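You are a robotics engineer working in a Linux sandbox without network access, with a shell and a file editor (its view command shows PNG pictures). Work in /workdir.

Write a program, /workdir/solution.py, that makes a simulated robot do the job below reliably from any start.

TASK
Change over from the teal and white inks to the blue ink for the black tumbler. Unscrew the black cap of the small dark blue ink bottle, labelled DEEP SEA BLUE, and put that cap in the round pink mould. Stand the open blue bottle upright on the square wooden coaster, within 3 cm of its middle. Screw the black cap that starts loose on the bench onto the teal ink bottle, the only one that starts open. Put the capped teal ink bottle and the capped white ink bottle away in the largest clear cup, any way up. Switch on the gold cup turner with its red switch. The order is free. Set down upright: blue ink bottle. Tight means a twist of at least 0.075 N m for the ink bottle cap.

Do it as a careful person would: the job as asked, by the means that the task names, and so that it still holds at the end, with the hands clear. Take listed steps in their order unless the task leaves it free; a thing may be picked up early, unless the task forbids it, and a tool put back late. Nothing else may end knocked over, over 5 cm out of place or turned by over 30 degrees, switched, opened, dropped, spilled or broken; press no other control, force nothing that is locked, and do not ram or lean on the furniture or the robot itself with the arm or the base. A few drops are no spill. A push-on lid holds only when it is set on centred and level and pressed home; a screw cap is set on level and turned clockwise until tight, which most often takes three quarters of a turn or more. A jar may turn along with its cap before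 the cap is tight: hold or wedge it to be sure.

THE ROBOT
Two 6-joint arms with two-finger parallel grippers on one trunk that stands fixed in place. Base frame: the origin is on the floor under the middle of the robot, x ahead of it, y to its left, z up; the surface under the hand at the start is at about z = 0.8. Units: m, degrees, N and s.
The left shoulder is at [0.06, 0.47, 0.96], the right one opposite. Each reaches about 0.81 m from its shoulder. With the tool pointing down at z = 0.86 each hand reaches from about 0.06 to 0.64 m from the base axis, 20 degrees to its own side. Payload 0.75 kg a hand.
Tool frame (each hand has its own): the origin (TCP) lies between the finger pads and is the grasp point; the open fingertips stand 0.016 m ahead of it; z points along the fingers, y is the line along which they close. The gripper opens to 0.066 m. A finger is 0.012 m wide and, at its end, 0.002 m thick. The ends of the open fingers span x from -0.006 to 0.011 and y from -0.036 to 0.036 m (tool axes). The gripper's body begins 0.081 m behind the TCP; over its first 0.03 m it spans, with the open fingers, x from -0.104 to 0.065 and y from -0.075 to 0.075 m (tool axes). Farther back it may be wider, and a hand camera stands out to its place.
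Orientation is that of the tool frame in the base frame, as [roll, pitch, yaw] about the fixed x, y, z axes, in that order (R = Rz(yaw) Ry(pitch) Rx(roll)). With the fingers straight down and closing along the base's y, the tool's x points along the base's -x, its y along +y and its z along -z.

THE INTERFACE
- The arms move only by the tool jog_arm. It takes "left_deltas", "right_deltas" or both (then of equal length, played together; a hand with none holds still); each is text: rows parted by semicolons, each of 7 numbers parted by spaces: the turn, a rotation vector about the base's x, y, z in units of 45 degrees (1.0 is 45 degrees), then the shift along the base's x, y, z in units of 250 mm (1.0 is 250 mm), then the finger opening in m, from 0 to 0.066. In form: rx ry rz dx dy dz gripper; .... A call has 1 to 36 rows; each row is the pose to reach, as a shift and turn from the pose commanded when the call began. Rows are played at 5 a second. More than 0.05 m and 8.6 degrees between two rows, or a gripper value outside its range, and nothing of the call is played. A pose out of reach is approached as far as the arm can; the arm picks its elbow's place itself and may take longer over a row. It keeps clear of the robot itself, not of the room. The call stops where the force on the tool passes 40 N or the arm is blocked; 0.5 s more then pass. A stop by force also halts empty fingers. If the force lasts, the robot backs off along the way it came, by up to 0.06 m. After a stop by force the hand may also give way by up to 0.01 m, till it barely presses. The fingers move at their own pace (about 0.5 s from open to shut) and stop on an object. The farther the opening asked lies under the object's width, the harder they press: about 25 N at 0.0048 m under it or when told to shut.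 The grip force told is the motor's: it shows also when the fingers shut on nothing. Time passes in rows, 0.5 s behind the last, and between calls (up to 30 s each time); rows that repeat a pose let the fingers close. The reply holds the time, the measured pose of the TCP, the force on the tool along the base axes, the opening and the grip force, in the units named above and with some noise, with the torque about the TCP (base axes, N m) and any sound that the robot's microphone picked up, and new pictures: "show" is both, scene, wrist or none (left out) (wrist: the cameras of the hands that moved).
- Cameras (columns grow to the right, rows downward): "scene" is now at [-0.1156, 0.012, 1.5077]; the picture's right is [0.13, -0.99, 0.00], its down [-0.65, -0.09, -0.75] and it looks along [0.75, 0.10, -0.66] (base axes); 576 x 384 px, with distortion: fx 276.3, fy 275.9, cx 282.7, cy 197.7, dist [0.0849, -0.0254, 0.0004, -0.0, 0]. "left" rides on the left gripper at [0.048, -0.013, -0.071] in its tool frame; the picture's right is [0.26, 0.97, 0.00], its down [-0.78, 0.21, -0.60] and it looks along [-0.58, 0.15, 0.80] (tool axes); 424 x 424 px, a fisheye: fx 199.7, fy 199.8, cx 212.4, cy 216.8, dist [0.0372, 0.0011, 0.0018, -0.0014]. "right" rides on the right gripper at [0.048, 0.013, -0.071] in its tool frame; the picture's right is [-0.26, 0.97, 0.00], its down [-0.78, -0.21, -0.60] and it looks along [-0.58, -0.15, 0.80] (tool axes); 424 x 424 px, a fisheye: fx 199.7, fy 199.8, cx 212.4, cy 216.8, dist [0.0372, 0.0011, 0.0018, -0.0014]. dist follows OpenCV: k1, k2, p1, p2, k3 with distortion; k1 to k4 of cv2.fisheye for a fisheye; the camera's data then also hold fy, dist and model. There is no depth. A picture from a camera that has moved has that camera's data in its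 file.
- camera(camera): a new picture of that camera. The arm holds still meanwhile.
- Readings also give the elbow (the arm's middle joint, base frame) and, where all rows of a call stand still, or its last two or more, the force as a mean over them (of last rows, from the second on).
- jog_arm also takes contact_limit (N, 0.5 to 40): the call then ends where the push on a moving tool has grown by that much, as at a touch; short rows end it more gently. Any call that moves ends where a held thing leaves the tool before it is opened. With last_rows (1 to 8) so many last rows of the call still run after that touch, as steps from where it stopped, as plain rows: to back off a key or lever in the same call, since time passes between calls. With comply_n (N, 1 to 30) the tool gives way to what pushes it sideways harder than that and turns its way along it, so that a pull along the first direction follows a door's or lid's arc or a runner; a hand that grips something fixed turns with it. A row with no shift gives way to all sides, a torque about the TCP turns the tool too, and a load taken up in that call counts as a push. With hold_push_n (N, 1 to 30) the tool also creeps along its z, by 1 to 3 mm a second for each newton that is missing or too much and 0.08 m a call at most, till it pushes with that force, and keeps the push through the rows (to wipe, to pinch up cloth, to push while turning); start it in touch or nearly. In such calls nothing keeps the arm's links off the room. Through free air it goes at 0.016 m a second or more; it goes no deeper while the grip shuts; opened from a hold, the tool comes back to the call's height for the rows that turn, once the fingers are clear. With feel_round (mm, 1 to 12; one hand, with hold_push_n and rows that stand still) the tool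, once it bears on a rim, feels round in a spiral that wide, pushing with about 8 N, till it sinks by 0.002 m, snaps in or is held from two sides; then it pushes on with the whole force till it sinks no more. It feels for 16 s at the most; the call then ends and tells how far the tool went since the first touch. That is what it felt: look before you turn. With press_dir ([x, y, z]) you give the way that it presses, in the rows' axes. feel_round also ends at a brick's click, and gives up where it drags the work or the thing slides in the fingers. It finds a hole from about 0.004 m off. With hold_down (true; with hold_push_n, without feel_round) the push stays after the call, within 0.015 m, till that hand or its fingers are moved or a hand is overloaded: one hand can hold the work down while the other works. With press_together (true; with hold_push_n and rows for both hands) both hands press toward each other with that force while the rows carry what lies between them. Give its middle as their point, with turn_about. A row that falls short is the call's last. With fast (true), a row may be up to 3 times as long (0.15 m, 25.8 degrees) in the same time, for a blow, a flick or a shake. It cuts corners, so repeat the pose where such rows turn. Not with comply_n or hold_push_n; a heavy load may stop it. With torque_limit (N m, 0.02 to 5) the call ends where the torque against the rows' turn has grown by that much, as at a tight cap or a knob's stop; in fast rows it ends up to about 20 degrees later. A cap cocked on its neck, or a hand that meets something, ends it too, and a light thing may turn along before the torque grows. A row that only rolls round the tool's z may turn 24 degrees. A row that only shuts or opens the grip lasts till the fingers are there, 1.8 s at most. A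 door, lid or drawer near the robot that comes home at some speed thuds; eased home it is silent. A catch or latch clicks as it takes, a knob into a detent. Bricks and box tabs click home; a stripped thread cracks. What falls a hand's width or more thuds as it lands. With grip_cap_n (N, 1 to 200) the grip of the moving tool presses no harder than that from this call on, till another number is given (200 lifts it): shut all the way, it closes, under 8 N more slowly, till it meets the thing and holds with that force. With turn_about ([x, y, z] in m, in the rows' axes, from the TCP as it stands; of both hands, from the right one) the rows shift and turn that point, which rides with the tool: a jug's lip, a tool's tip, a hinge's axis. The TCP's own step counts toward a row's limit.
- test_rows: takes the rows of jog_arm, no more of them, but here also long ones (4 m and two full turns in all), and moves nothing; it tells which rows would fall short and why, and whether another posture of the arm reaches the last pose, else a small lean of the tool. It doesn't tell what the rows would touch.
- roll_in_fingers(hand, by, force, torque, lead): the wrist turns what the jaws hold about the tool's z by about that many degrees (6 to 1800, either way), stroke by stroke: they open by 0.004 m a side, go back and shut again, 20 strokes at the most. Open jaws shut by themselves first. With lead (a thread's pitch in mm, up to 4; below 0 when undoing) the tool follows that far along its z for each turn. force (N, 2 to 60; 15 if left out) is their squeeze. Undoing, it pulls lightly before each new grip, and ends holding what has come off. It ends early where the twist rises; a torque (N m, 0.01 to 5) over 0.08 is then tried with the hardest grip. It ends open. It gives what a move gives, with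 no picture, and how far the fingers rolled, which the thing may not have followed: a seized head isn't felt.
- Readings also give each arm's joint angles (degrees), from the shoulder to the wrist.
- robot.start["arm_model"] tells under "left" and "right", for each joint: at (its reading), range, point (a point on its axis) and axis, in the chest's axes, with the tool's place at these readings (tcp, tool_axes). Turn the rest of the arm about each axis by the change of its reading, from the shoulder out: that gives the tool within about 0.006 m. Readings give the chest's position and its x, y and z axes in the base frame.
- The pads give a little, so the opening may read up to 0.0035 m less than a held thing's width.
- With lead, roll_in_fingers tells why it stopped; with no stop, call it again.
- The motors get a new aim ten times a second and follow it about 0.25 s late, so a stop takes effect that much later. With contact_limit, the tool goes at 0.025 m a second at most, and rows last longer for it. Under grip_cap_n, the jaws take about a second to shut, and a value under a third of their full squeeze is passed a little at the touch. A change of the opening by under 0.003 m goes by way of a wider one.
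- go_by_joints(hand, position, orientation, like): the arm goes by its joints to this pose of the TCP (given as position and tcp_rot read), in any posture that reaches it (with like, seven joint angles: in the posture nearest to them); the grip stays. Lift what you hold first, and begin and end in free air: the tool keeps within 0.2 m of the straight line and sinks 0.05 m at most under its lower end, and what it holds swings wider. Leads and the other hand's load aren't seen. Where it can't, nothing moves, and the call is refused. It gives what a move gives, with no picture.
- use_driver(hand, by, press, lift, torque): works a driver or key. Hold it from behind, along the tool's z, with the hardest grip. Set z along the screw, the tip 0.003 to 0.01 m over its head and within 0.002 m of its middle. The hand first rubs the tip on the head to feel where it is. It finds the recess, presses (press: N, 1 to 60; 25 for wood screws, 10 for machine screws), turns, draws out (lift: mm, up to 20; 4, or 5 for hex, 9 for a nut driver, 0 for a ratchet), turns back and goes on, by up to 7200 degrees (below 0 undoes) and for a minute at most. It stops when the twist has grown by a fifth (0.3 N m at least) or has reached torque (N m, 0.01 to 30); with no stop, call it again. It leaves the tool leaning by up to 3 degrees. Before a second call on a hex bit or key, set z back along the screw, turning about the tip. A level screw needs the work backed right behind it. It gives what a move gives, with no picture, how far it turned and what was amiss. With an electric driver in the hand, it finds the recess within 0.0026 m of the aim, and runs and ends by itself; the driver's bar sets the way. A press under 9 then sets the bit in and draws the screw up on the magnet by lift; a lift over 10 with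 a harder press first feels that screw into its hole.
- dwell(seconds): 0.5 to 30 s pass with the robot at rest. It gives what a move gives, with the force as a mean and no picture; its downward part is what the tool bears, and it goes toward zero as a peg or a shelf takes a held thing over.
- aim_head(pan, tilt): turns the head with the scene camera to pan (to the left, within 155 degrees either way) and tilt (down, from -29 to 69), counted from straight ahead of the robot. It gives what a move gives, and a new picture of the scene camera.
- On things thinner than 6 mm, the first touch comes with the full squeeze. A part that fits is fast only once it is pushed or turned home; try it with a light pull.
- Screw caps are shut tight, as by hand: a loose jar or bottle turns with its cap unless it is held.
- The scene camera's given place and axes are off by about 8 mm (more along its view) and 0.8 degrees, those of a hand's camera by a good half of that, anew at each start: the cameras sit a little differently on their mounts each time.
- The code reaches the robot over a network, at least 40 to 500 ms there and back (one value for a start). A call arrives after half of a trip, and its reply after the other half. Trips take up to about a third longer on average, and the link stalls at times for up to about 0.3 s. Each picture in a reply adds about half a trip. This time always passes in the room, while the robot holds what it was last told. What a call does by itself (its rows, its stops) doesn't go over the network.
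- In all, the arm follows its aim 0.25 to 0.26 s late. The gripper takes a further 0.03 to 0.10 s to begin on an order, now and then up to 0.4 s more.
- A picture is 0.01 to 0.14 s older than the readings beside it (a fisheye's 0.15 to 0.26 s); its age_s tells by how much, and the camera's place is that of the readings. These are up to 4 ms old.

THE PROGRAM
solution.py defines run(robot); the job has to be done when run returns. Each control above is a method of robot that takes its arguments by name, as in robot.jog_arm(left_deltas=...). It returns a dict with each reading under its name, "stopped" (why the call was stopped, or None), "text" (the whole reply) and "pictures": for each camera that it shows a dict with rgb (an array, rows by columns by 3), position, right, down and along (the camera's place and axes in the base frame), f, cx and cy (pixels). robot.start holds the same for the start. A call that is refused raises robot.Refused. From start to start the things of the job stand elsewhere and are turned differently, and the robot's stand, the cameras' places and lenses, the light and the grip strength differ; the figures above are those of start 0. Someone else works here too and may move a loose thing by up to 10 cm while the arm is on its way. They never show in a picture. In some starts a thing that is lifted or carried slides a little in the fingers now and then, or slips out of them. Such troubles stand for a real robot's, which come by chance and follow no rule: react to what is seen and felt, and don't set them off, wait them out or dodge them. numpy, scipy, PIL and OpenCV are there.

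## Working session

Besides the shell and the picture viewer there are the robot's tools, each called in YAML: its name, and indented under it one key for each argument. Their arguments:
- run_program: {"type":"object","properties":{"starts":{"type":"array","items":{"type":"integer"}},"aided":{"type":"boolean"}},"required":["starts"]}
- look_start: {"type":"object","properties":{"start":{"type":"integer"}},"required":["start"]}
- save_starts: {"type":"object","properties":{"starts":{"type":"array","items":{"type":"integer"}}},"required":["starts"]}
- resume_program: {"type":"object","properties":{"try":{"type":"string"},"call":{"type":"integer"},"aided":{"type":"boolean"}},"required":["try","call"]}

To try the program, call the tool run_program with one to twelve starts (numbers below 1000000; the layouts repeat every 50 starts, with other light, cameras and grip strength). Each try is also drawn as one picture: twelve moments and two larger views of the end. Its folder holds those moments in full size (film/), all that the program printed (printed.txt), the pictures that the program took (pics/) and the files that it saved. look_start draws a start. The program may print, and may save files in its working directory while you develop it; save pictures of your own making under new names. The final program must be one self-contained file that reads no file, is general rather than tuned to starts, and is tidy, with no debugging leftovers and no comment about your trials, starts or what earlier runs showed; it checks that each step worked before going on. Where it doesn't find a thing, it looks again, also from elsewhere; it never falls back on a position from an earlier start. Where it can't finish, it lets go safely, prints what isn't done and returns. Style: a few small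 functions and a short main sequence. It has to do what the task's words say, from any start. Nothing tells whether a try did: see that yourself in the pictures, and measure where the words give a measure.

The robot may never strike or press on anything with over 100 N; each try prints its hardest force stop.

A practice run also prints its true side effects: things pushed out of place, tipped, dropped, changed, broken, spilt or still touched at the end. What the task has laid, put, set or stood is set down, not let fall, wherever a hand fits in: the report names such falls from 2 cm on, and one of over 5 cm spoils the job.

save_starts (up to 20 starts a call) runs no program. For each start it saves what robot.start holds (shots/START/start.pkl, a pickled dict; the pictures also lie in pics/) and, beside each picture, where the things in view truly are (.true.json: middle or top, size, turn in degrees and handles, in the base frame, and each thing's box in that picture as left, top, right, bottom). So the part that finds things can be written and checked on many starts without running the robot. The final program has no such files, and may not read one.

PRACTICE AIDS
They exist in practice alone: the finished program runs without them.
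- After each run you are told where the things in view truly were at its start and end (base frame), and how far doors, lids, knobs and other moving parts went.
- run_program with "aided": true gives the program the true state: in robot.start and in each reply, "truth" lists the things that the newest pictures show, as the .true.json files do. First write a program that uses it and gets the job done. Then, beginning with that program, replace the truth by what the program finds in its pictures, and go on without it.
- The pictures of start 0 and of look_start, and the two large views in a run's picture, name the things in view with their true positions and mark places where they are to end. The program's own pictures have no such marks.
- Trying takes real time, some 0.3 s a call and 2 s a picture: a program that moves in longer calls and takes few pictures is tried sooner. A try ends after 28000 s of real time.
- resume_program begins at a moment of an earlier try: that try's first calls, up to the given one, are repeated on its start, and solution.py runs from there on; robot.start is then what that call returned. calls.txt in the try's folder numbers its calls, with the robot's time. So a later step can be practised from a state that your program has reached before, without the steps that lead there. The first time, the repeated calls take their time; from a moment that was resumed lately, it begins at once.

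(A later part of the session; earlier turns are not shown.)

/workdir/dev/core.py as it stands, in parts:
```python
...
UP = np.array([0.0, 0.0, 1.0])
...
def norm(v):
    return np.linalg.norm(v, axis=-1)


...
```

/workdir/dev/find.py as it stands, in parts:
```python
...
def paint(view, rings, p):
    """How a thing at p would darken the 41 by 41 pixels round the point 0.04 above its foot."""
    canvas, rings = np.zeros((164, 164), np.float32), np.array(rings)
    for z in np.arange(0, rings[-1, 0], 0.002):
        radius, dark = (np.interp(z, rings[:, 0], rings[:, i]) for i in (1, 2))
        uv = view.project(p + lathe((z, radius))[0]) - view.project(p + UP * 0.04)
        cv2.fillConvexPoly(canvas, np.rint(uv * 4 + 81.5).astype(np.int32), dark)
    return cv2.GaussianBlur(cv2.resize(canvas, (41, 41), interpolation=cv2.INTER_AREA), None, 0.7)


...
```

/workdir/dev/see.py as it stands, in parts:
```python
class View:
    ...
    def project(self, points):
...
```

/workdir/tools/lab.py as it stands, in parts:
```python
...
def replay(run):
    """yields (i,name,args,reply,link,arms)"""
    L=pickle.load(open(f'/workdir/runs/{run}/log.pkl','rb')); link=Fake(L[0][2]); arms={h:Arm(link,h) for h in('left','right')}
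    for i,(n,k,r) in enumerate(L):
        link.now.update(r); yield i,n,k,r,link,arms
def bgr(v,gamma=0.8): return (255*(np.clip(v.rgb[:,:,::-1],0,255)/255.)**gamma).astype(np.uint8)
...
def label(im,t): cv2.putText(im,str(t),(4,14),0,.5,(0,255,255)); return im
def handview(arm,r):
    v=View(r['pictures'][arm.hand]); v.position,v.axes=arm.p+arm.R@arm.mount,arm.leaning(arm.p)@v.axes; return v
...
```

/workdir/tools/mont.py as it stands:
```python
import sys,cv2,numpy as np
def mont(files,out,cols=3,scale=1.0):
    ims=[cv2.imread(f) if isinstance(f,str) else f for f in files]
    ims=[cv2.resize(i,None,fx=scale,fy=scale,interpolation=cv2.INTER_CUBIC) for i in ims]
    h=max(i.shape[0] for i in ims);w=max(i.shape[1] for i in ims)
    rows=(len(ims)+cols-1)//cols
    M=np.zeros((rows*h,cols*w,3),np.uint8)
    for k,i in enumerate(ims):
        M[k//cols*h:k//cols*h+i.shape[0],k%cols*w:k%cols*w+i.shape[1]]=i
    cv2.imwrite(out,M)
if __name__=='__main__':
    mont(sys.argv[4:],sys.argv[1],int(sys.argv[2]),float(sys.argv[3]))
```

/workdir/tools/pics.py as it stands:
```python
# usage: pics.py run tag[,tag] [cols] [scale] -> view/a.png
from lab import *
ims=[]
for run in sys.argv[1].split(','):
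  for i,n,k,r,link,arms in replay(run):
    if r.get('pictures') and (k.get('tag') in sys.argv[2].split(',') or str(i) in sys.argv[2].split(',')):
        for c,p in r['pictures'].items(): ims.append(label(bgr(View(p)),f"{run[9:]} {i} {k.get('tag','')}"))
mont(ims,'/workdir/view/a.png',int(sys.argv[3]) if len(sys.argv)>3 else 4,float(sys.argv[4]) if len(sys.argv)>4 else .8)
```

run_program:
  starts: [0,1,2,3,4,6,7,8]
  aided: true

```text
start 0: the program ran to its end; ended at 169 s after 109 calls; force stops 0; side effects: ink deep sea blue/cap is still touched; picture: runs/022_start0/film.png
truly, at the start (base frame, m): blue ink bottle middle [0.35, -0.1, 0.843], turned -90.0 degrees; coaster mould middle [0.326, -0.243, 0.807], turned -90.0 degrees; wooden coaster middle [0.474, -0.162, 0.806], turned -152.0 degrees; teal ink bottle middle [0.326, -0.028, 0.843], turned -60.0 degrees; large mixing cup middle [0.461, 0.237, 0.845], turned 61.0 degrees; white ink bottle middle [0.35, 0.25, 0.843], turned -90.0 degrees; turner switch middle [0.7, 0.254, 0.941], turned to -12.0 degrees (shut -12.0, open 12.0); ink bottle cap middle [0.35, 0.25, 0.873], turned -90.0 degrees; ink bottle cap middle [0.37, 0.13, 0.817], turned -90.0 degrees; ink bottle cap middle [0.35, -0.1, 0.873], turned -90.0 degrees
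truly, at the end (base frame, m): blue ink bottle middle [0.466, -0.175, 0.855], turned 94.0 degrees; coaster mould middle [0.326, -0.243, 0.807], turned -90.0 degrees; wooden coaster middle [0.474, -0.162, 0.806], turned -152.0 degrees; teal ink bottle middle [0.326, -0.028, 0.843], turned -60.0 degrees; large mixing cup middle [0.463, 0.236, 0.845], turned 59.0 degrees; white ink bottle middle [0.456, 0.221, 0.847], turned -84.0 degrees; turner switch middle [0.7, 0.254, 0.941], turned to -12.0 degrees (shut -12.0, open 12.0); ink bottle cap middle [0.468, -0.174, 0.926], turned -168.0 degrees; black tumbler middle [0.7, -0.065, 0.895], turned 90.0 degrees; ink bottle cap middle [0.647, -0.373, 0.873], turned -89.0 degrees; turner arm middle [0.7, 0.045, 0.896], turned 90.0 degrees; parchment sheet middle [0.715, -0.111, 0.801], its own corners [[0.552, 0.072, 0.8], [0.574, -0.312, 0.805], [0.879, -0.294, 0.805], [0.856, 0.09, 0.8]], 100% lying open; red ink bottle middle [0.647, -0.373, 0.843], turned -89.0 degrees; ink bottle cap middle [0.646, -0.429, 0.873], turned -69.0 degrees; orange ink bottle middle [0.646, -0.429, 0.843], turned -69.0 degrees; ink bottle cap middle [0.37, 0.13, 0.817], turned -90.0 degrees
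truly, parts that move: turner switch turns from -12 (shut) to 12 (open) degrees: -12 at the start, -12 to -12 on the way, -12 at the end; drive socket turns from 0 (shut) to 360 (open) degrees: 0 at the start, 0 to 0 on the way, 0 at the end
open_blue the cap did not come off

start 1: the program ran to its end; ended at 394 s after 257 calls; force stops 0; side effects: none; picture: runs/022_start1/film.png
truly, at the start (base frame, m): blue ink bottle middle [0.3, -0.1, 0.843], turned -90.0 degrees; coaster mould middle [0.306, -0.224, 0.807], turned 2.0 degrees; wooden coaster middle [0.448, -0.167, 0.806], turned 90.0 degrees; teal ink bottle middle [0.362, -0.01, 0.843], turned 66.0 degrees; large mixing cup middle [0.413, 0.185, 0.845], turned 74.0 degrees; white ink bottle middle [0.3, 0.25, 0.843], turned -90.0 degrees; turner switch middle [0.65, 0.254, 0.941], turned to -12.0 degrees (shut -12.0, open 12.0); ink bottle cap middle [0.3, 0.25, 0.873], turned -90.0 degrees; ink bottle cap middle [0.32, 0.13, 0.817], turned -90.0 degrees; ink bottle cap middle [0.596, -0.479, 0.873], turned -91.0 degrees; ink bottle cap middle [0.596, -0.429, 0.873], turned -69.0 degrees; ink bottle cap middle [0.597, -0.373, 0.873], turned -89.0 degrees; mixing cup middle [0.515, 0.37, 0.833], turned -94.0 degrees; ink bottle cap middle [0.3, -0.1, 0.873], turned -90.0 degrees; yellow ink bottle middle [0.596, -0.479, 0.843], turned -91.0 degrees; orange ink bottle middle [0.596, -0.429, 0.843], turned -69.0 degrees
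truly, at the end (base frame, m): blue ink bottle middle [0.441, -0.165, 0.855], turned 72.0 degrees; coaster mould middle [0.306, -0.224, 0.807], turned 2.0 degrees; wooden coaster middle [0.448, -0.167, 0.806], turned 90.0 degrees; teal ink bottle middle [0.439, 0.193, 0.847], turned 16.0 degrees; large mixing cup middle [0.426, 0.183, 0.845], turned 75.0 degrees; white ink bottle middle [0.419, 0.169, 0.847], turned -85.0 degrees; turner switch middle [0.65, 0.254, 0.941], turned to 12.0 degrees (shut -12.0, open 12.0); mixing cup middle [0.525, 0.455, 0.833], turned -108.0 degrees; mixing cup middle [0.515, 0.37, 0.833], turned -94.0 degrees; ink bottle cap middle [0.596, -0.479, 0.873], turned -91.0 degrees; ink bottle cap middle [0.596, -0.429, 0.873], turned -69.0 degrees; ink bottle cap middle [0.304, -0.218, 0.821], turned -163.0 degrees; ink bottle cap middle [0.439, 0.193, 0.877], turned -87.0 degrees; sponge middle [0.52, 0.61, 0.816]; ink bottle cap middle [0.597, -0.373, 0.873], turned -89.0 degrees; ink bottle cap middle [0.419, 0.169, 0.877], turned -85.0 degrees
truly, parts that move: turner switch turns from -12 (shut) to 12 (open) degrees: -12 at the start, -12 to 12 on the way, 12 at the end; drive socket turns from 0 (shut) to 360 (open) degrees: 0 at the start, 0 to 113.2 on the way, 113.2 at the end

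start 2: the program ran to its end; ended at 150 s after 94 calls; force stops 0; side effects: none; picture: runs/022_start2/film.png
truly, at the start (base frame, m): blue ink bottle middle [0.3, -0.1, 0.843], turned -90.0 degrees; coaster mould middle [0.255, -0.237, 0.807], turned -176.0 degrees; wooden coaster middle [0.414, -0.278, 0.806], turned 74.0 degrees; teal ink bottle middle [0.444, 0.056, 0.843], turned 59.0 degrees; large mixing cup middle [0.401, 0.185, 0.845], turned -41.0 degrees; white ink bottle middle [0.3, 0.25, 0.843], turned -90.0 degrees; turner switch middle [0.65, 0.254, 0.941], turned to -12.0 degrees (shut -12.0, open 12.0); ink bottle cap middle [0.3, 0.25, 0.873], turned -90.0 degrees; ink bottle cap middle [0.32, 0.13, 0.817], turned -90.0 degrees; ink bottle cap middle [0.596, -0.479, 0.873], turned -91.0 degrees; ink bottle cap middle [0.596, -0.429, 0.873], turned -69.0 degrees; ink bottle cap middle [0.597, -0.373, 0.873], turned -89.0 degrees; ink bottle cap middle [0.3, -0.1, 0.873], turned -90.0 degrees; mixing cup middle [0.515, 0.37, 0.833], turned -94.0 degrees; yellow ink bottle middle [0.596, -0.479, 0.843], turned -91.0 degrees; orange ink bottle middle [0.596, -0.429, 0.843], turned -69.0 degrees
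truly, at the end (base frame, m): blue ink bottle middle [0.3, -0.1, 0.843], turned -90.0 degrees; coaster mould middle [0.255, -0.237, 0.807], turned -176.0 degrees; wooden coaster middle [0.414, -0.278, 0.806], turned 74.0 degrees; teal ink bottle middle [0.444, 0.056, 0.843], turned 59.0 degrees; large mixing cup middle [0.403, 0.182, 0.845], turned -43.0 degrees; white ink bottle middle [0.393, 0.17, 0.847], turned -90.0 degrees; turner switch middle [0.65, 0.254, 0.941], turned to -12.0 degrees (shut -12.0, open 12.0); mixing cup middle [0.525, 0.455, 0.833], turned -108.0 degrees; mixing cup middle [0.515, 0.37, 0.833], turned -94.0 degrees; ink bottle cap middle [0.596, -0.479, 0.873], turned -91.0 degrees; ink bottle cap middle [0.596, -0.429, 0.873], turned -69.0 degrees; ink bottle cap middle [0.597, -0.373, 0.873], turned -89.0 degrees; sponge middle [0.52, 0.61, 0.816]; ink bottle cap middle [0.393, 0.17, 0.877], turned -90.0 degrees; yellow ink bottle middle [0.596, -0.479, 0.843], turned -91.0 degrees; orange ink bottle middle [0.596, -0.429, 0.843], turned -69.0 degrees
truly, parts that move: turner switch turns from -12 (shut) to 12 (open) degrees: -12 at the start, -12 to -12 on the way, -12 at the end; drive socket turns from 0 (shut) to 360 (open) degrees: 0 at the start, 0 to 0 on the way, 0 at the end
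open_blue the blue was not found
open_blue the blue was not found
open_blue the blue was not found

start 3: the program ran to its end; ended at 132 s after 96 calls; force stops 0; side effects: none; picture: runs/022_start3/film.png
truly, at the start (base frame, m): blue ink bottle middle [0.35, -0.15, 0.843], turned -90.0 degrees; coaster mould middle [0.309, -0.4, 0.807], turned 133.0 degrees; wooden coaster middle [0.483, -0.348, 0.806], turned -8.0 degrees; teal ink bottle middle [0.489, 0.069, 0.843], turned -15.0 degrees; large mixing cup middle [0.453, 0.271, 0.845], turned 179.0 degrees; white ink bottle middle [0.35, 0.2, 0.843], turned -90.0 degrees; turner switch middle [0.7, 0.204, 0.941], turned to -12.0 degrees (shut -12.0, open 12.0); ink bottle cap middle [0.35, 0.2, 0.873], turned -90.0 degrees; ink bottle cap middle [0.37, 0.08, 0.817], turned -90.0 degrees; ink bottle cap middle [0.35, -0.15, 0.873], turned -90.0 degrees
truly, at the end (base frame, m): blue ink bottle middle [0.35, -0.15, 0.843], turned -90.0 degrees; coaster mould middle [0.309, -0.4, 0.807], turned 133.0 degrees; wooden coaster middle [0.483, -0.348, 0.806], turned -8.0 degrees; teal ink bottle middle [0.489, 0.069, 0.843], turned -15.0 degrees; large mixing cup middle [0.454, 0.27, 0.845], turned 178.0 degrees; white ink bottle middle [0.447, 0.255, 0.847], turned -76.0 degrees; ink bottle cap middle [0.447, 0.255, 0.877], turned -76.0 degrees; ink bottle cap middle [0.35, -0.15, 0.873], turned -90.0 degrees; mixing cup middle [0.575, 0.405, 0.833], turned -108.0 degrees; sponge middle [0.57, 0.56, 0.816]; mixing cup middle [0.565, 0.32, 0.833], turned -94.0 degrees; ink bottle cap middle [0.646, -0.479, 0.873], turned -69.0 degrees; ink bottle cap middle [0.647, -0.423, 0.873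], turned -89.0 degrees; ink bottle cap middle [0.646, -0.529, 0.873], turned -91.0 degrees; used cup middle [0.55, 0.675, 0.833], turned -110.0 degrees; orange ink bottle middle [0.646, -0.479, 0.843], turned -69.0 degrees
truly, parts that move: turner switch turns from -12 (shut) to 12 (open) degrees: -12 at the start, -12 to -12 on the way, -12 at the end; drive socket turns from 0 (shut) to 360 (open) degrees: 0 at the start, 0 to 0 on the way, 0 at the end
open_blue the blue was not found
open_blue the blue was not found
open_blue the blue was not found

start 4: the program ran to its end; ended at 396 s after 262 calls; force stops 0; side effects: none; picture: runs/022_start4/film.png
truly, at the start (base frame, m): blue ink bottle middle [0.3, -0.1, 0.843], turned -90.0 degrees; coaster mould middle [0.296, -0.236, 0.807], turned -8.0 degrees; wooden coaster middle [0.45, -0.22, 0.806], turned -90.0 degrees; teal ink bottle middle [0.343, -0.035, 0.843], turned -95.0 degrees; large mixing cup middle [0.41, 0.196, 0.845], turned -115.0 degrees; white ink bottle middle [0.3, 0.25, 0.843], turned -90.0 degrees; turner switch middle [0.65, 0.254, 0.941], turned to -12.0 degrees (shut -12.0, open 12.0); ink bottle cap middle [0.3, -0.1, 0.873], turned -90.0 degrees; ink bottle cap middle [0.3, 0.25, 0.873], turned -90.0 degrees; ink bottle cap middle [0.32, 0.13, 0.817], turned -90.0 degrees; drive socket middle [0.65, 0.203, 0.896], turned to 0.0 degrees (shut 0.0, open 360.0); mixing cup middle [0.515, 0.37, 0.833], turned -94.0 degrees
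truly, at the end (base frame, m): blue ink bottle middle [0.456, -0.215, 0.855], turned 3.0 degrees; coaster mould middle [0.296, -0.234, 0.807], turned -8.0 degrees; wooden coaster middle [0.45, -0.22, 0.806], turned -90.0 degrees; teal ink bottle middle [0.428, 0.213, 0.847], turned -145.0 degrees; large mixing cup middle [0.418, 0.201, 0.845], turned -114.0 degrees; white ink bottle middle [0.409, 0.187, 0.847], turned -85.0 degrees; turner switch middle [0.651, 0.254, 0.941], turned to 12.0 degrees (shut -12.0, open 12.0); mixing cup middle [0.525, 0.455, 0.833], turned -108.0 degrees; mixing cup middle [0.515, 0.37, 0.833], turned -94.0 degrees; ink bottle cap middle [0.428, 0.213, 0.877], turned -128.0 degrees; ink bottle cap middle [0.298, -0.228, 0.821], turned -169.0 degrees; ink bottle cap middle [0.596, -0.479, 0.873], turned -91.0 degrees; ink bottle cap middle [0.409, 0.187, 0.877], turned -85.0 degrees; ink bottle cap middle [0.595, -0.429, 0.873], turned -69.0 degrees; sponge middle [0.52, 0.61, 0.816]; ink bottle cap middle [0.597, -0.373, 0.873], turned -89.0 degrees
truly, parts that move: turner switch turns from -12 (shut) to 12 (open) degrees: -12 at the start, -12 to 12 on the way, 12 at the end; drive socket turns from 0 (shut) to 360 (open) degrees: 0 at the start, 0 to 109.6 on the way, 109.6 at the end

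start 6: the program ran to its end; ended at 168 s after 115 calls; force stops 0; side effects: none; picture: runs/022_start6/film.png
truly, at the start (base frame, m): blue ink bottle middle [0.35, -0.15, 0.843], turned -90.0 degrees; coaster mould middle [0.34, -0.282, 0.807], turned 38.0 degrees; wooden coaster middle [0.485, -0.274, 0.806], turned -3.0 degrees; teal ink bottle middle [0.356, 0.017, 0.843], turned -174.0 degrees; large mixing cup middle [0.475, 0.149, 0.845], turned -29.0 degrees; white ink bottle middle [0.35, 0.2, 0.843], turned -90.0 degrees; turner switch middle [0.7, 0.204, 0.941], turned to -12.0 degrees (shut -12.0, open 12.0); ink bottle cap middle [0.35, 0.2, 0.873], turned -90.0 degrees; ink bottle cap middle [0.35, -0.15, 0.873], turned -90.0 degrees; ink bottle cap middle [0.37, 0.08, 0.817], turned -90.0 degrees; mixing cup middle [0.565, 0.32, 0.833], turned -94.0 degrees
truly, at the end (base frame, m): blue ink bottle middle [0.35, -0.15, 0.843], turned -90.0 degrees; coaster mould middle [0.34, -0.282, 0.807], turned 38.0 degrees; wooden coaster middle [0.485, -0.274, 0.806], turned -3.0 degrees; teal ink bottle middle [0.356, 0.017, 0.843], turned -174.0 degrees; large mixing cup middle [0.474, 0.147, 0.845], turned -29.0 degrees; white ink bottle middle [0.466, 0.133, 0.847], turned -85.0 degrees; turner switch middle [0.7, 0.204, 0.941], turned to -12.0 degrees (shut -12.0, open 12.0); ink bottle cap middle [0.35, -0.15, 0.873], turned -90.0 degrees; mixing cup middle [0.575, 0.405, 0.833], turned -108.0 degrees; sponge middle [0.57, 0.56, 0.816]; ink bottle cap middle [0.646, -0.479, 0.873], turned -69.0 degrees; mixing cup middle [0.565, 0.32, 0.833], turned -94.0 degrees; ink bottle cap middle [0.647, -0.423, 0.873], turned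 -89.0 degrees; ink bottle cap middle [0.646, -0.529, 0.873], turned -91.0 degrees; used cup middle [0.55, 0.675, 0.833], turned -110.0 degrees; orange ink bottle middle [0.646, -0.479, 0.843], turned -69.0 degrees
truly, parts that move: turner switch turns from -12 (shut) to 12 (open) degrees: -12 at the start, -12 to -12 on the way, -12 at the end; drive socket turns from 0 (shut) to 360 (open) degrees: 0 at the start, 0 to 0 on the way, 0 at the end
open_blue the blue was not found
open_blue the blue was not found
open_blue the blue was not found

start 7: the program ran to its end; ended at 53 s after 41 calls; force stops 0; side effects: ink white/cap is still touched; picture: runs/022_start7/film.png
truly, at the start (base frame, m): blue ink bottle middle [0.35, -0.1, 0.843], turned -90.0 degrees; coaster mould middle [0.344, -0.287, 0.807], turned 3.0 degrees; wooden coaster middle [0.483, -0.137, 0.806], turned -118.0 degrees; teal ink bottle middle [0.473, 0.063, 0.843], turned 167.0 degrees; large mixing cup middle [0.455, 0.376, 0.845], turned -30.0 degrees; white ink bottle middle [0.35, 0.25, 0.843], turned -90.0 degrees; turner switch middle [0.7, 0.254, 0.941], turned to -12.0 degrees (shut -12.0, open 12.0); ink bottle cap middle [0.35, 0.25, 0.873], turned -90.0 degrees; ink bottle cap middle [0.37, 0.13, 0.817], turned -90.0 degrees
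truly, at the end (base frame, m): blue ink bottle middle [0.35, -0.1, 0.843], turned -90.0 degrees; coaster mould middle [0.344, -0.287, 0.807], turned 3.0 degrees; wooden coaster middle [0.483, -0.137, 0.806], turned -118.0 degrees; teal ink bottle middle [0.473, 0.063, 0.843], turned 167.0 degrees; large mixing cup middle [0.455, 0.376, 0.845], turned -30.0 degrees; white ink bottle middle [0.607, 0.007, 0.968], turned -101.0 degrees; ink bottle cap middle [0.592, 0.02, 0.99], turned -101.0 degrees; turner arm middle [0.7, 0.045, 0.896], turned 90.0 degrees; black tumbler middle [0.7, -0.065, 0.895], turned 90.0 degrees; drive socket middle [0.7, 0.203, 0.896], turned to 0.0 degrees (shut 0.0, open 360.0); cup turner middle [0.699, 0.133, 0.869], turned -90.0 degrees; parchment sheet middle [0.715, -0.111, 0.801], its own corners [[0.552, 0.072, 0.8], [0.574, -0.312, 0.805], [0.879, -0.294, 0.805], [0.856, 0.09, 0.8]], 100% lying open; ink bottle cap middle [0.35, -0.1, 0.873], turned -90.0 degrees; ink bottle cap middle [0.37, 0.13, 0.817], turned -90.0 degrees; lid middle [0.932, 0.175, 0.933], turned -78.0 degrees; stir stick middle [0.905, -0.083, 0.801], turned -92.0 degrees
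truly, parts that move: turner switch turns from -12 (shut) to 12 (open) degrees: -12 at the start, -12 to -12 on the way, -12 at the end; drive socket turns from 0 (shut) to 360 (open) degrees: 0 at the start, 0 to 0 on the way, 0 at the end
white_away a place to set something down was not seen

start 8: the program ran to its end; ended at 184 s after 122 calls; force stops 0; side effects: none; picture: runs/022_start8/film.png
truly, at the start (base frame, m): blue ink bottle middle [0.35, -0.1, 0.843], turned -90.0 degrees; coaster mould middle [0.381, -0.31, 0.807], turned -179.0 degrees; wooden coaster middle [0.434, -0.177, 0.806], turned -82.0 degrees; teal ink bottle middle [0.391, 0.017, 0.843], turned -103.0 degrees; large mixing cup middle [0.445, 0.13, 0.845], turned 103.0 degrees; white ink bottle middle [0.35, 0.25, 0.843], turned -90.0 degrees; turner switch middle [0.7, 0.254, 0.941], turned to -12.0 degrees (shut -12.0, open 12.0); ink bottle cap middle [0.35, 0.25, 0.873], turned -90.0 degrees; ink bottle cap middle [0.37, 0.13, 0.817], turned -90.0 degrees; ink bottle cap middle [0.35, -0.1, 0.873], turned -90.0 degrees
truly, at the end (base frame, m): blue ink bottle middle [0.35, -0.1, 0.843], turned -90.0 degrees; coaster mould middle [0.381, -0.31, 0.807], turned -179.0 degrees; wooden coaster middle [0.434, -0.177, 0.806], turned -82.0 degrees; teal ink bottle middle [0.391, 0.017, 0.843], turned -103.0 degrees; large mixing cup middle [0.447, 0.127, 0.845], turned 98.0 degrees; white ink bottle middle [0.435, 0.115, 0.847], turned -97.0 degrees; turner switch middle [0.7, 0.254, 0.941], turned to -12.0 degrees (shut -12.0, open 12.0); mixing cup middle [0.575, 0.455, 0.833], turned -108.0 degrees; mixing cup middle [0.565, 0.37, 0.833], turned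 -94.0 degrees; ink bottle cap middle [0.646, -0.479, 0.873], turned -91.0 degrees; ink bottle cap middle [0.646, -0.429, 0.873], turned -69.0 degrees; sponge middle [0.57, 0.61, 0.816]; ink bottle cap middle [0.647, -0.373, 0.873], turned -89.0 degrees; ink bottle cap middle [0.35, -0.1, 0.873], turned -90.0 degrees; yellow ink bottle middle [0.646, -0.479, 0.843], turned -91.0 degrees; orange ink bottle middle [0.646, -0.429, 0.843], turned -69.0 degrees
truly, parts that move: turner switch turns from -12 (shut) to 12 (open) degrees: -12 at the start, -12 to -12 on the way, -12 at the end; drive socket turns from 0 (shut) to 360 (open) degrees: 0 at the start, 0 to 0 on the way, 0 at the end
open_blue the blue was not found
open_blue the blue was not found
open_blue the blue was not found
```

```bash
cd /workdir; for d in runs/022_*; do echo "## $d"; grep -E "TROUBLE|hangs|SOUND|STOP|seek|holds still" $d/debug.txt | cut -c1-130; done
```

```text
## runs/022_start0
[103 165s] hangs [0.59 0.53] [np.float64(0.29), np.float64(0.26)]
[104 165s] TROUBLE the cap did not come off
[109 168s] holds still | tcp [ 0.469 -0.178  0.928] roll -166 w 0.0208 Fz 1.4 Mz 0.01 | blue  [0.466, -0.175, 0.855] tilt 0 yaw 94
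## runs/022_start1
[112 161s] hangs [0.28 0.93] [np.float64(0.82), np.float64(0.25)]
[188 279s] hangs [0.98 0.89] [np.float64(0.71), np.float64(0.48)]
[208 314s] STOP jog_arm stopped in row 28 (left hand): the torque grew by the amount asked; the commanded pose is now the measured
[251 383s] SOUND heard click
## runs/022_start2
[49 78s] seek the blue was not seen
[49 78s] TROUBLE the blue was not found
[65 104s] seek the blue was not seen
[69 111s] seek the blue was not seen
[69 111s] TROUBLE the blue was not found
[84 135s] seek the blue was not seen
[84 135s] TROUBLE the blue was not found
## runs/022_start3
[48 66s] seek the blue was not seen
[48 66s] TROUBLE the blue was not found
[68 94s] seek the blue was not seen
[68 94s] TROUBLE the blue was not found
[86 119s] seek the blue was not seen
[86 119s] TROUBLE the blue was not found
## runs/022_start4
[9 14s] seek the white was not seen
[101 149s] hangs [0.13 0.88] [np.float64(0.52), np.float64(0.91)]
[194 287s] hangs [0.94 0.64] [np.float64(0.98), np.float64(0.17)]
[214 320s] STOP jog_arm stopped in row 7 (left hand): the torque grew by the amount asked; the commanded pose is now the measured 
[256 385s] SOUND heard click
## runs/022_start6
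[50 73s] seek the blue was not seen
[56 82s] seek the blue was not seen
[56 82s] TROUBLE the blue was not found
[71 104s] seek the blue was not seen
[78 115s] seek the blue was not seen
[81 120s] seek the blue was not seen
[81 120s] TROUBLE the blue was not found
[96 142s] seek the blue was not seen
[105 154s] seek the blue was not seen
[105 154s] TROUBLE the blue was not found
## runs/022_start7
[10 15s] seek the white was not seen
[37 52s] TROUBLE a place to set something down was not seen
[41 52s] holds still | tcp [0.592 0.021 0.989] roll 91 w 0.0199 Fz -6.3 Mz 0.05 | white [0.607, 0.007, 0.968] tilt 42 yaw -101 cap
## runs/022_start8
[8 13s] seek the white was not seen
[57 85s] seek the blue was not seen
[62 93s] seek the blue was not seen
[65 99s] seek the blue was not seen
[65 99s] TROUBLE the blue was not found
[83 126s] seek the blue was not seen
[87 132s] seek the blue was not seen
[90 138s] seek the blue was not seen
[90 138s] TROUBLE the blue was not found
[108 164s] seek the blue was not seen
[112 170s] seek the blue was not seen
[112 170s] TROUBLE the blue was not found
```

```bash
cd /workdir; for d in runs/022_*; do echo "## $d"; grep -E "search|locate|above" $d/debug.txt | sed 's/np.float32//g' | cut -c1-150 | head -7; done
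```

```text
## runs/022_start0
[8 13s] search white [0.3502 0.2531 0.8   ] 0.94
[10 15s] locate [0.3512 0.2514 0.799 ] seen lean [ 1.7  1.2 -0. ] score 0.91 body [(0.73), (0.68)] ('true', [-1.2, -1.4])
[24 34s] above [0.4641 0.2381 0.8   ] 0.87
[46 73s] search blue [ 0.345 -0.106  0.8  ] 0.75
[48 76s] locate [ 0.3527 -0.1081  0.8023] seen lean [-0.1  3.2 -0.1] score 0.73 body [(0.37), (0.55)] ('true', [-2.7, 8.1])
[93 147s] above [ 0.4776 -0.1726  0.812 ] 0.94
## runs/022_start1
[8 12s] search white [0.2975 0.2386 0.8   ] 0.96
[11 15s] search white [0.2962 0.2394 0.8   ] 0.91
[13 17s] locate [0.2955 0.2437 0.8023] seen lean [-4.2  0.3 -0. ] score 0.89 body [(0.81), (0.76)] ('true', [4.5, 6.3])
[28 35s] above [0.4099 0.1789 0.8   ] 0.89
[50 70s] search blue [ 0.3051 -0.1071  0.8   ] 0.79
[54 75s] search blue [ 0.3043 -0.1064  0.8   ] 0.81
[56 77s] locate [ 0.3033 -0.1029  0.8001] seen lean [-3.5  0.4 -0.1] score 0.77 body [(0.5), (0.68)] ('true', [-3.3, 2.9])
## runs/022_start2
[8 13s] search white [0.2994 0.2445 0.8   ] 0.93
[10 16s] locate [0.299  0.2452 0.7993] seen lean [-0.8 -0.5  0. ] score 0.88 body [(0.63), (0.67)] ('true', [1.0, 4.8])
[24 35s] above [0.3999 0.1793 0.8   ] 0.92
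[47 75s] search blue [ 0.301  -0.0957  0.8   ] 0.79
[49 78s] locate [ 0.2996 -0.0946  0.7948] seen lean [-1.3 -3.6  0. ] score 0.7 body [(0.69), (0.72)] ('true', [0.4, -5.4])
[63 102s] search blue [ 0.3009 -0.0963  0.8   ] 0.81
[65 104s] locate [ 0.2995 -0.0943  0.7949] seen lean [-1.6 -3.6 -0. ] score 0.7 body [(0.69), (0.74)] ('true', [0.5, -5.7])
## runs/022_start3
[8 12s] search white [0.3511 0.2045 0.8   ] 0.93
[10 14s] locate [0.3514 0.202  0.7969] seen lean [ 1.3 -0.2 -0. ] score 0.89 body [(0.61), (0.64)] ('true', [-1.4, -2.0])
[24 30s] above [0.4555 0.2751 0.8   ] 0.89
[46 64s] search blue [ 0.3558 -0.153   0.8   ] 0.89
[48 66s] locate [ 0.3521 -0.1489  0.7974] seen lean [-3.7 -2.7 -0.1] score 0.83 body [(0.64), (0.75)] ('true', [-2.1, -1.1])
[63 89s] search blue [ 0.355  -0.1528  0.8   ] 0.92
[66 92s] search blue [ 0.3524 -0.1535  0.8   ] 0.76
## runs/022_start4
[9 14s] search white [0.2943 0.1325 0.8   ] 0.43
[12 19s] search white [0.2968 0.2488 0.8   ] 0.95
[14 21s] locate [0.2979 0.2509 0.8006] seen lean [-2.6  1.1  0. ] score 0.87 body [(0.67), (0.74)] ('true', [2.1, -0.9])
[29 39s] above [0.4072 0.1994 0.8   ] 0.85
[51 73s] search blue [ 0.2962 -0.0955  0.8   ] 0.84
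[53 75s] locate [ 0.2977 -0.0949  0.7967] seen lean [-0.4 -0.3 -0. ] score 0.7 body [(0.58), (0.37)] ('true', [2.3, -5.1])
[91 133s] above [ 0.454  -0.2135  0.812 ] 0.93
## runs/022_start6
[9 14s] search white [0.3495 0.1981 0.8   ] 0.97
[11 17s] locate [0.3491 0.201  0.8016] seen lean [-2.1  1.  -0. ] score 0.91 body [(0.63), (0.63)] ('true', [0.9, -1.0])
[26 36s] above [0.4724 0.149  0.8   ] 0.9
[48 71s] search blue [ 0.353  -0.1544  0.8   ] 0.83
[50 73s] locate [ 0.3516 -0.1504  0.7998] seen lean [-3.2 -0.3 -0. ] score 0.82 body [(0.57), (0.71)] ('true', [-1.6, 0.4])
[54 79s] search blue [0.3407 0.0106 0.8   ] 0.52
[56 82s] locate [0.3486 0.0099 0.7979] seen lean [0.8 6.1 0. ] score 0.28 body [(0.7), (0.65)] None
## runs/022_start7
[8 13s] search white [0.4542 0.0749 0.8   ] 0.58
[10 15s] locate [0.4684 0.0717 0.8072] seen lean [ 2.6 13.   0.3] score 0.35 body [(0.59), (0.74)] None
[14 21s] search white [0.3512 0.2499 0.8   ] 0.96
[17 25s] search white [0.3505 0.2502 0.8   ] 0.95
[19 27s] locate [0.3503 0.2505 0.8007] seen lean [-0.1  0.4 -0. ] score 0.9 body [(0.69), (0.65)] ('true', [-0.3, -0.5])
[34 48s] above [0.6139 0.0489 0.8   ] 0.45
[37 52s] above [0.6645 0.0326 0.8   ] 0.44
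## runs/022_start8
[8 13s] search white [0.3605 0.048  0.8   ] 0.44
[11 18s] search white [0.3489 0.2439 0.8   ] 0.92
[14 21s] search white [0.3493 0.243  0.8   ] 0.98
[16 24s] locate [0.3483 0.2446 0.8003] seen lean [-1.3 -1.2  0. ] score 0.91 body [(0.7), (0.7)] ('true', [1.7, 5.4])
[30 42s] above [0.4448 0.1268 0.8   ] 0.99
[52 79s] search blue [ 0.3548 -0.0977  0.8   ] 0.82
[55 83s] search blue [ 0.3547 -0.0984  0.8   ] 0.74
```

```bash
cd /workdir/tools && cat > t_body.py <<'EOF'
from lab import *
ims=[]
for run in sorted(glob.glob('/workdir/runs/022_*'))+['/workdir/runs/019_start5']:
  run=os.path.basename(run); seen=set()
  for i,n,k,r,link,arms in replay(run):
    if k.get('tag')=='locate2' and r.get('pictures'):
        h=list(r['pictures'])[0]; v=handview(arms[h],r); p=k['p']
        t=min([t for t in r['truth'] if t['name'].endswith('ink bottle')],key=lambda t:norm((np.array(t['centre'])-p)[:2]))
        nm=t['name'].split()[0]
        if nm in seen or norm((np.array(t['centre'])-p)[:2])>.03: continue
        seen.add(nm)
        c=v.project(p+UP*.045).round().astype(int)
        im=cv2.copyMakeBorder(bgr(v,1),50,50,50,50,0)[c[1]+15:c[1]+85,c[0]+20:c[0]+80]
        ims.append((nm,label(cv2.resize(im,None,fx=3,fy=3,interpolation=cv2.INTER_CUBIC),f'{run[9:]} {nm}')))
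mont([im for nm,im in sorted(ims,key=lambda x:x[0])],'/workdir/view/a.png',8,1)
EOF
python3 t_body.py; cp /workdir/view/a.png /workdir/view/b.png; python3 pics.py 022_start7,022_start4,022_start8 survey 2 1.3; python3 - <<'EOF'
import cv2
a=cv2.imread('/workdir/view/a.png'); cv2.imwrite('/workdir/view/a.png',a[:998])
EOF
```

```text
(no output)
```

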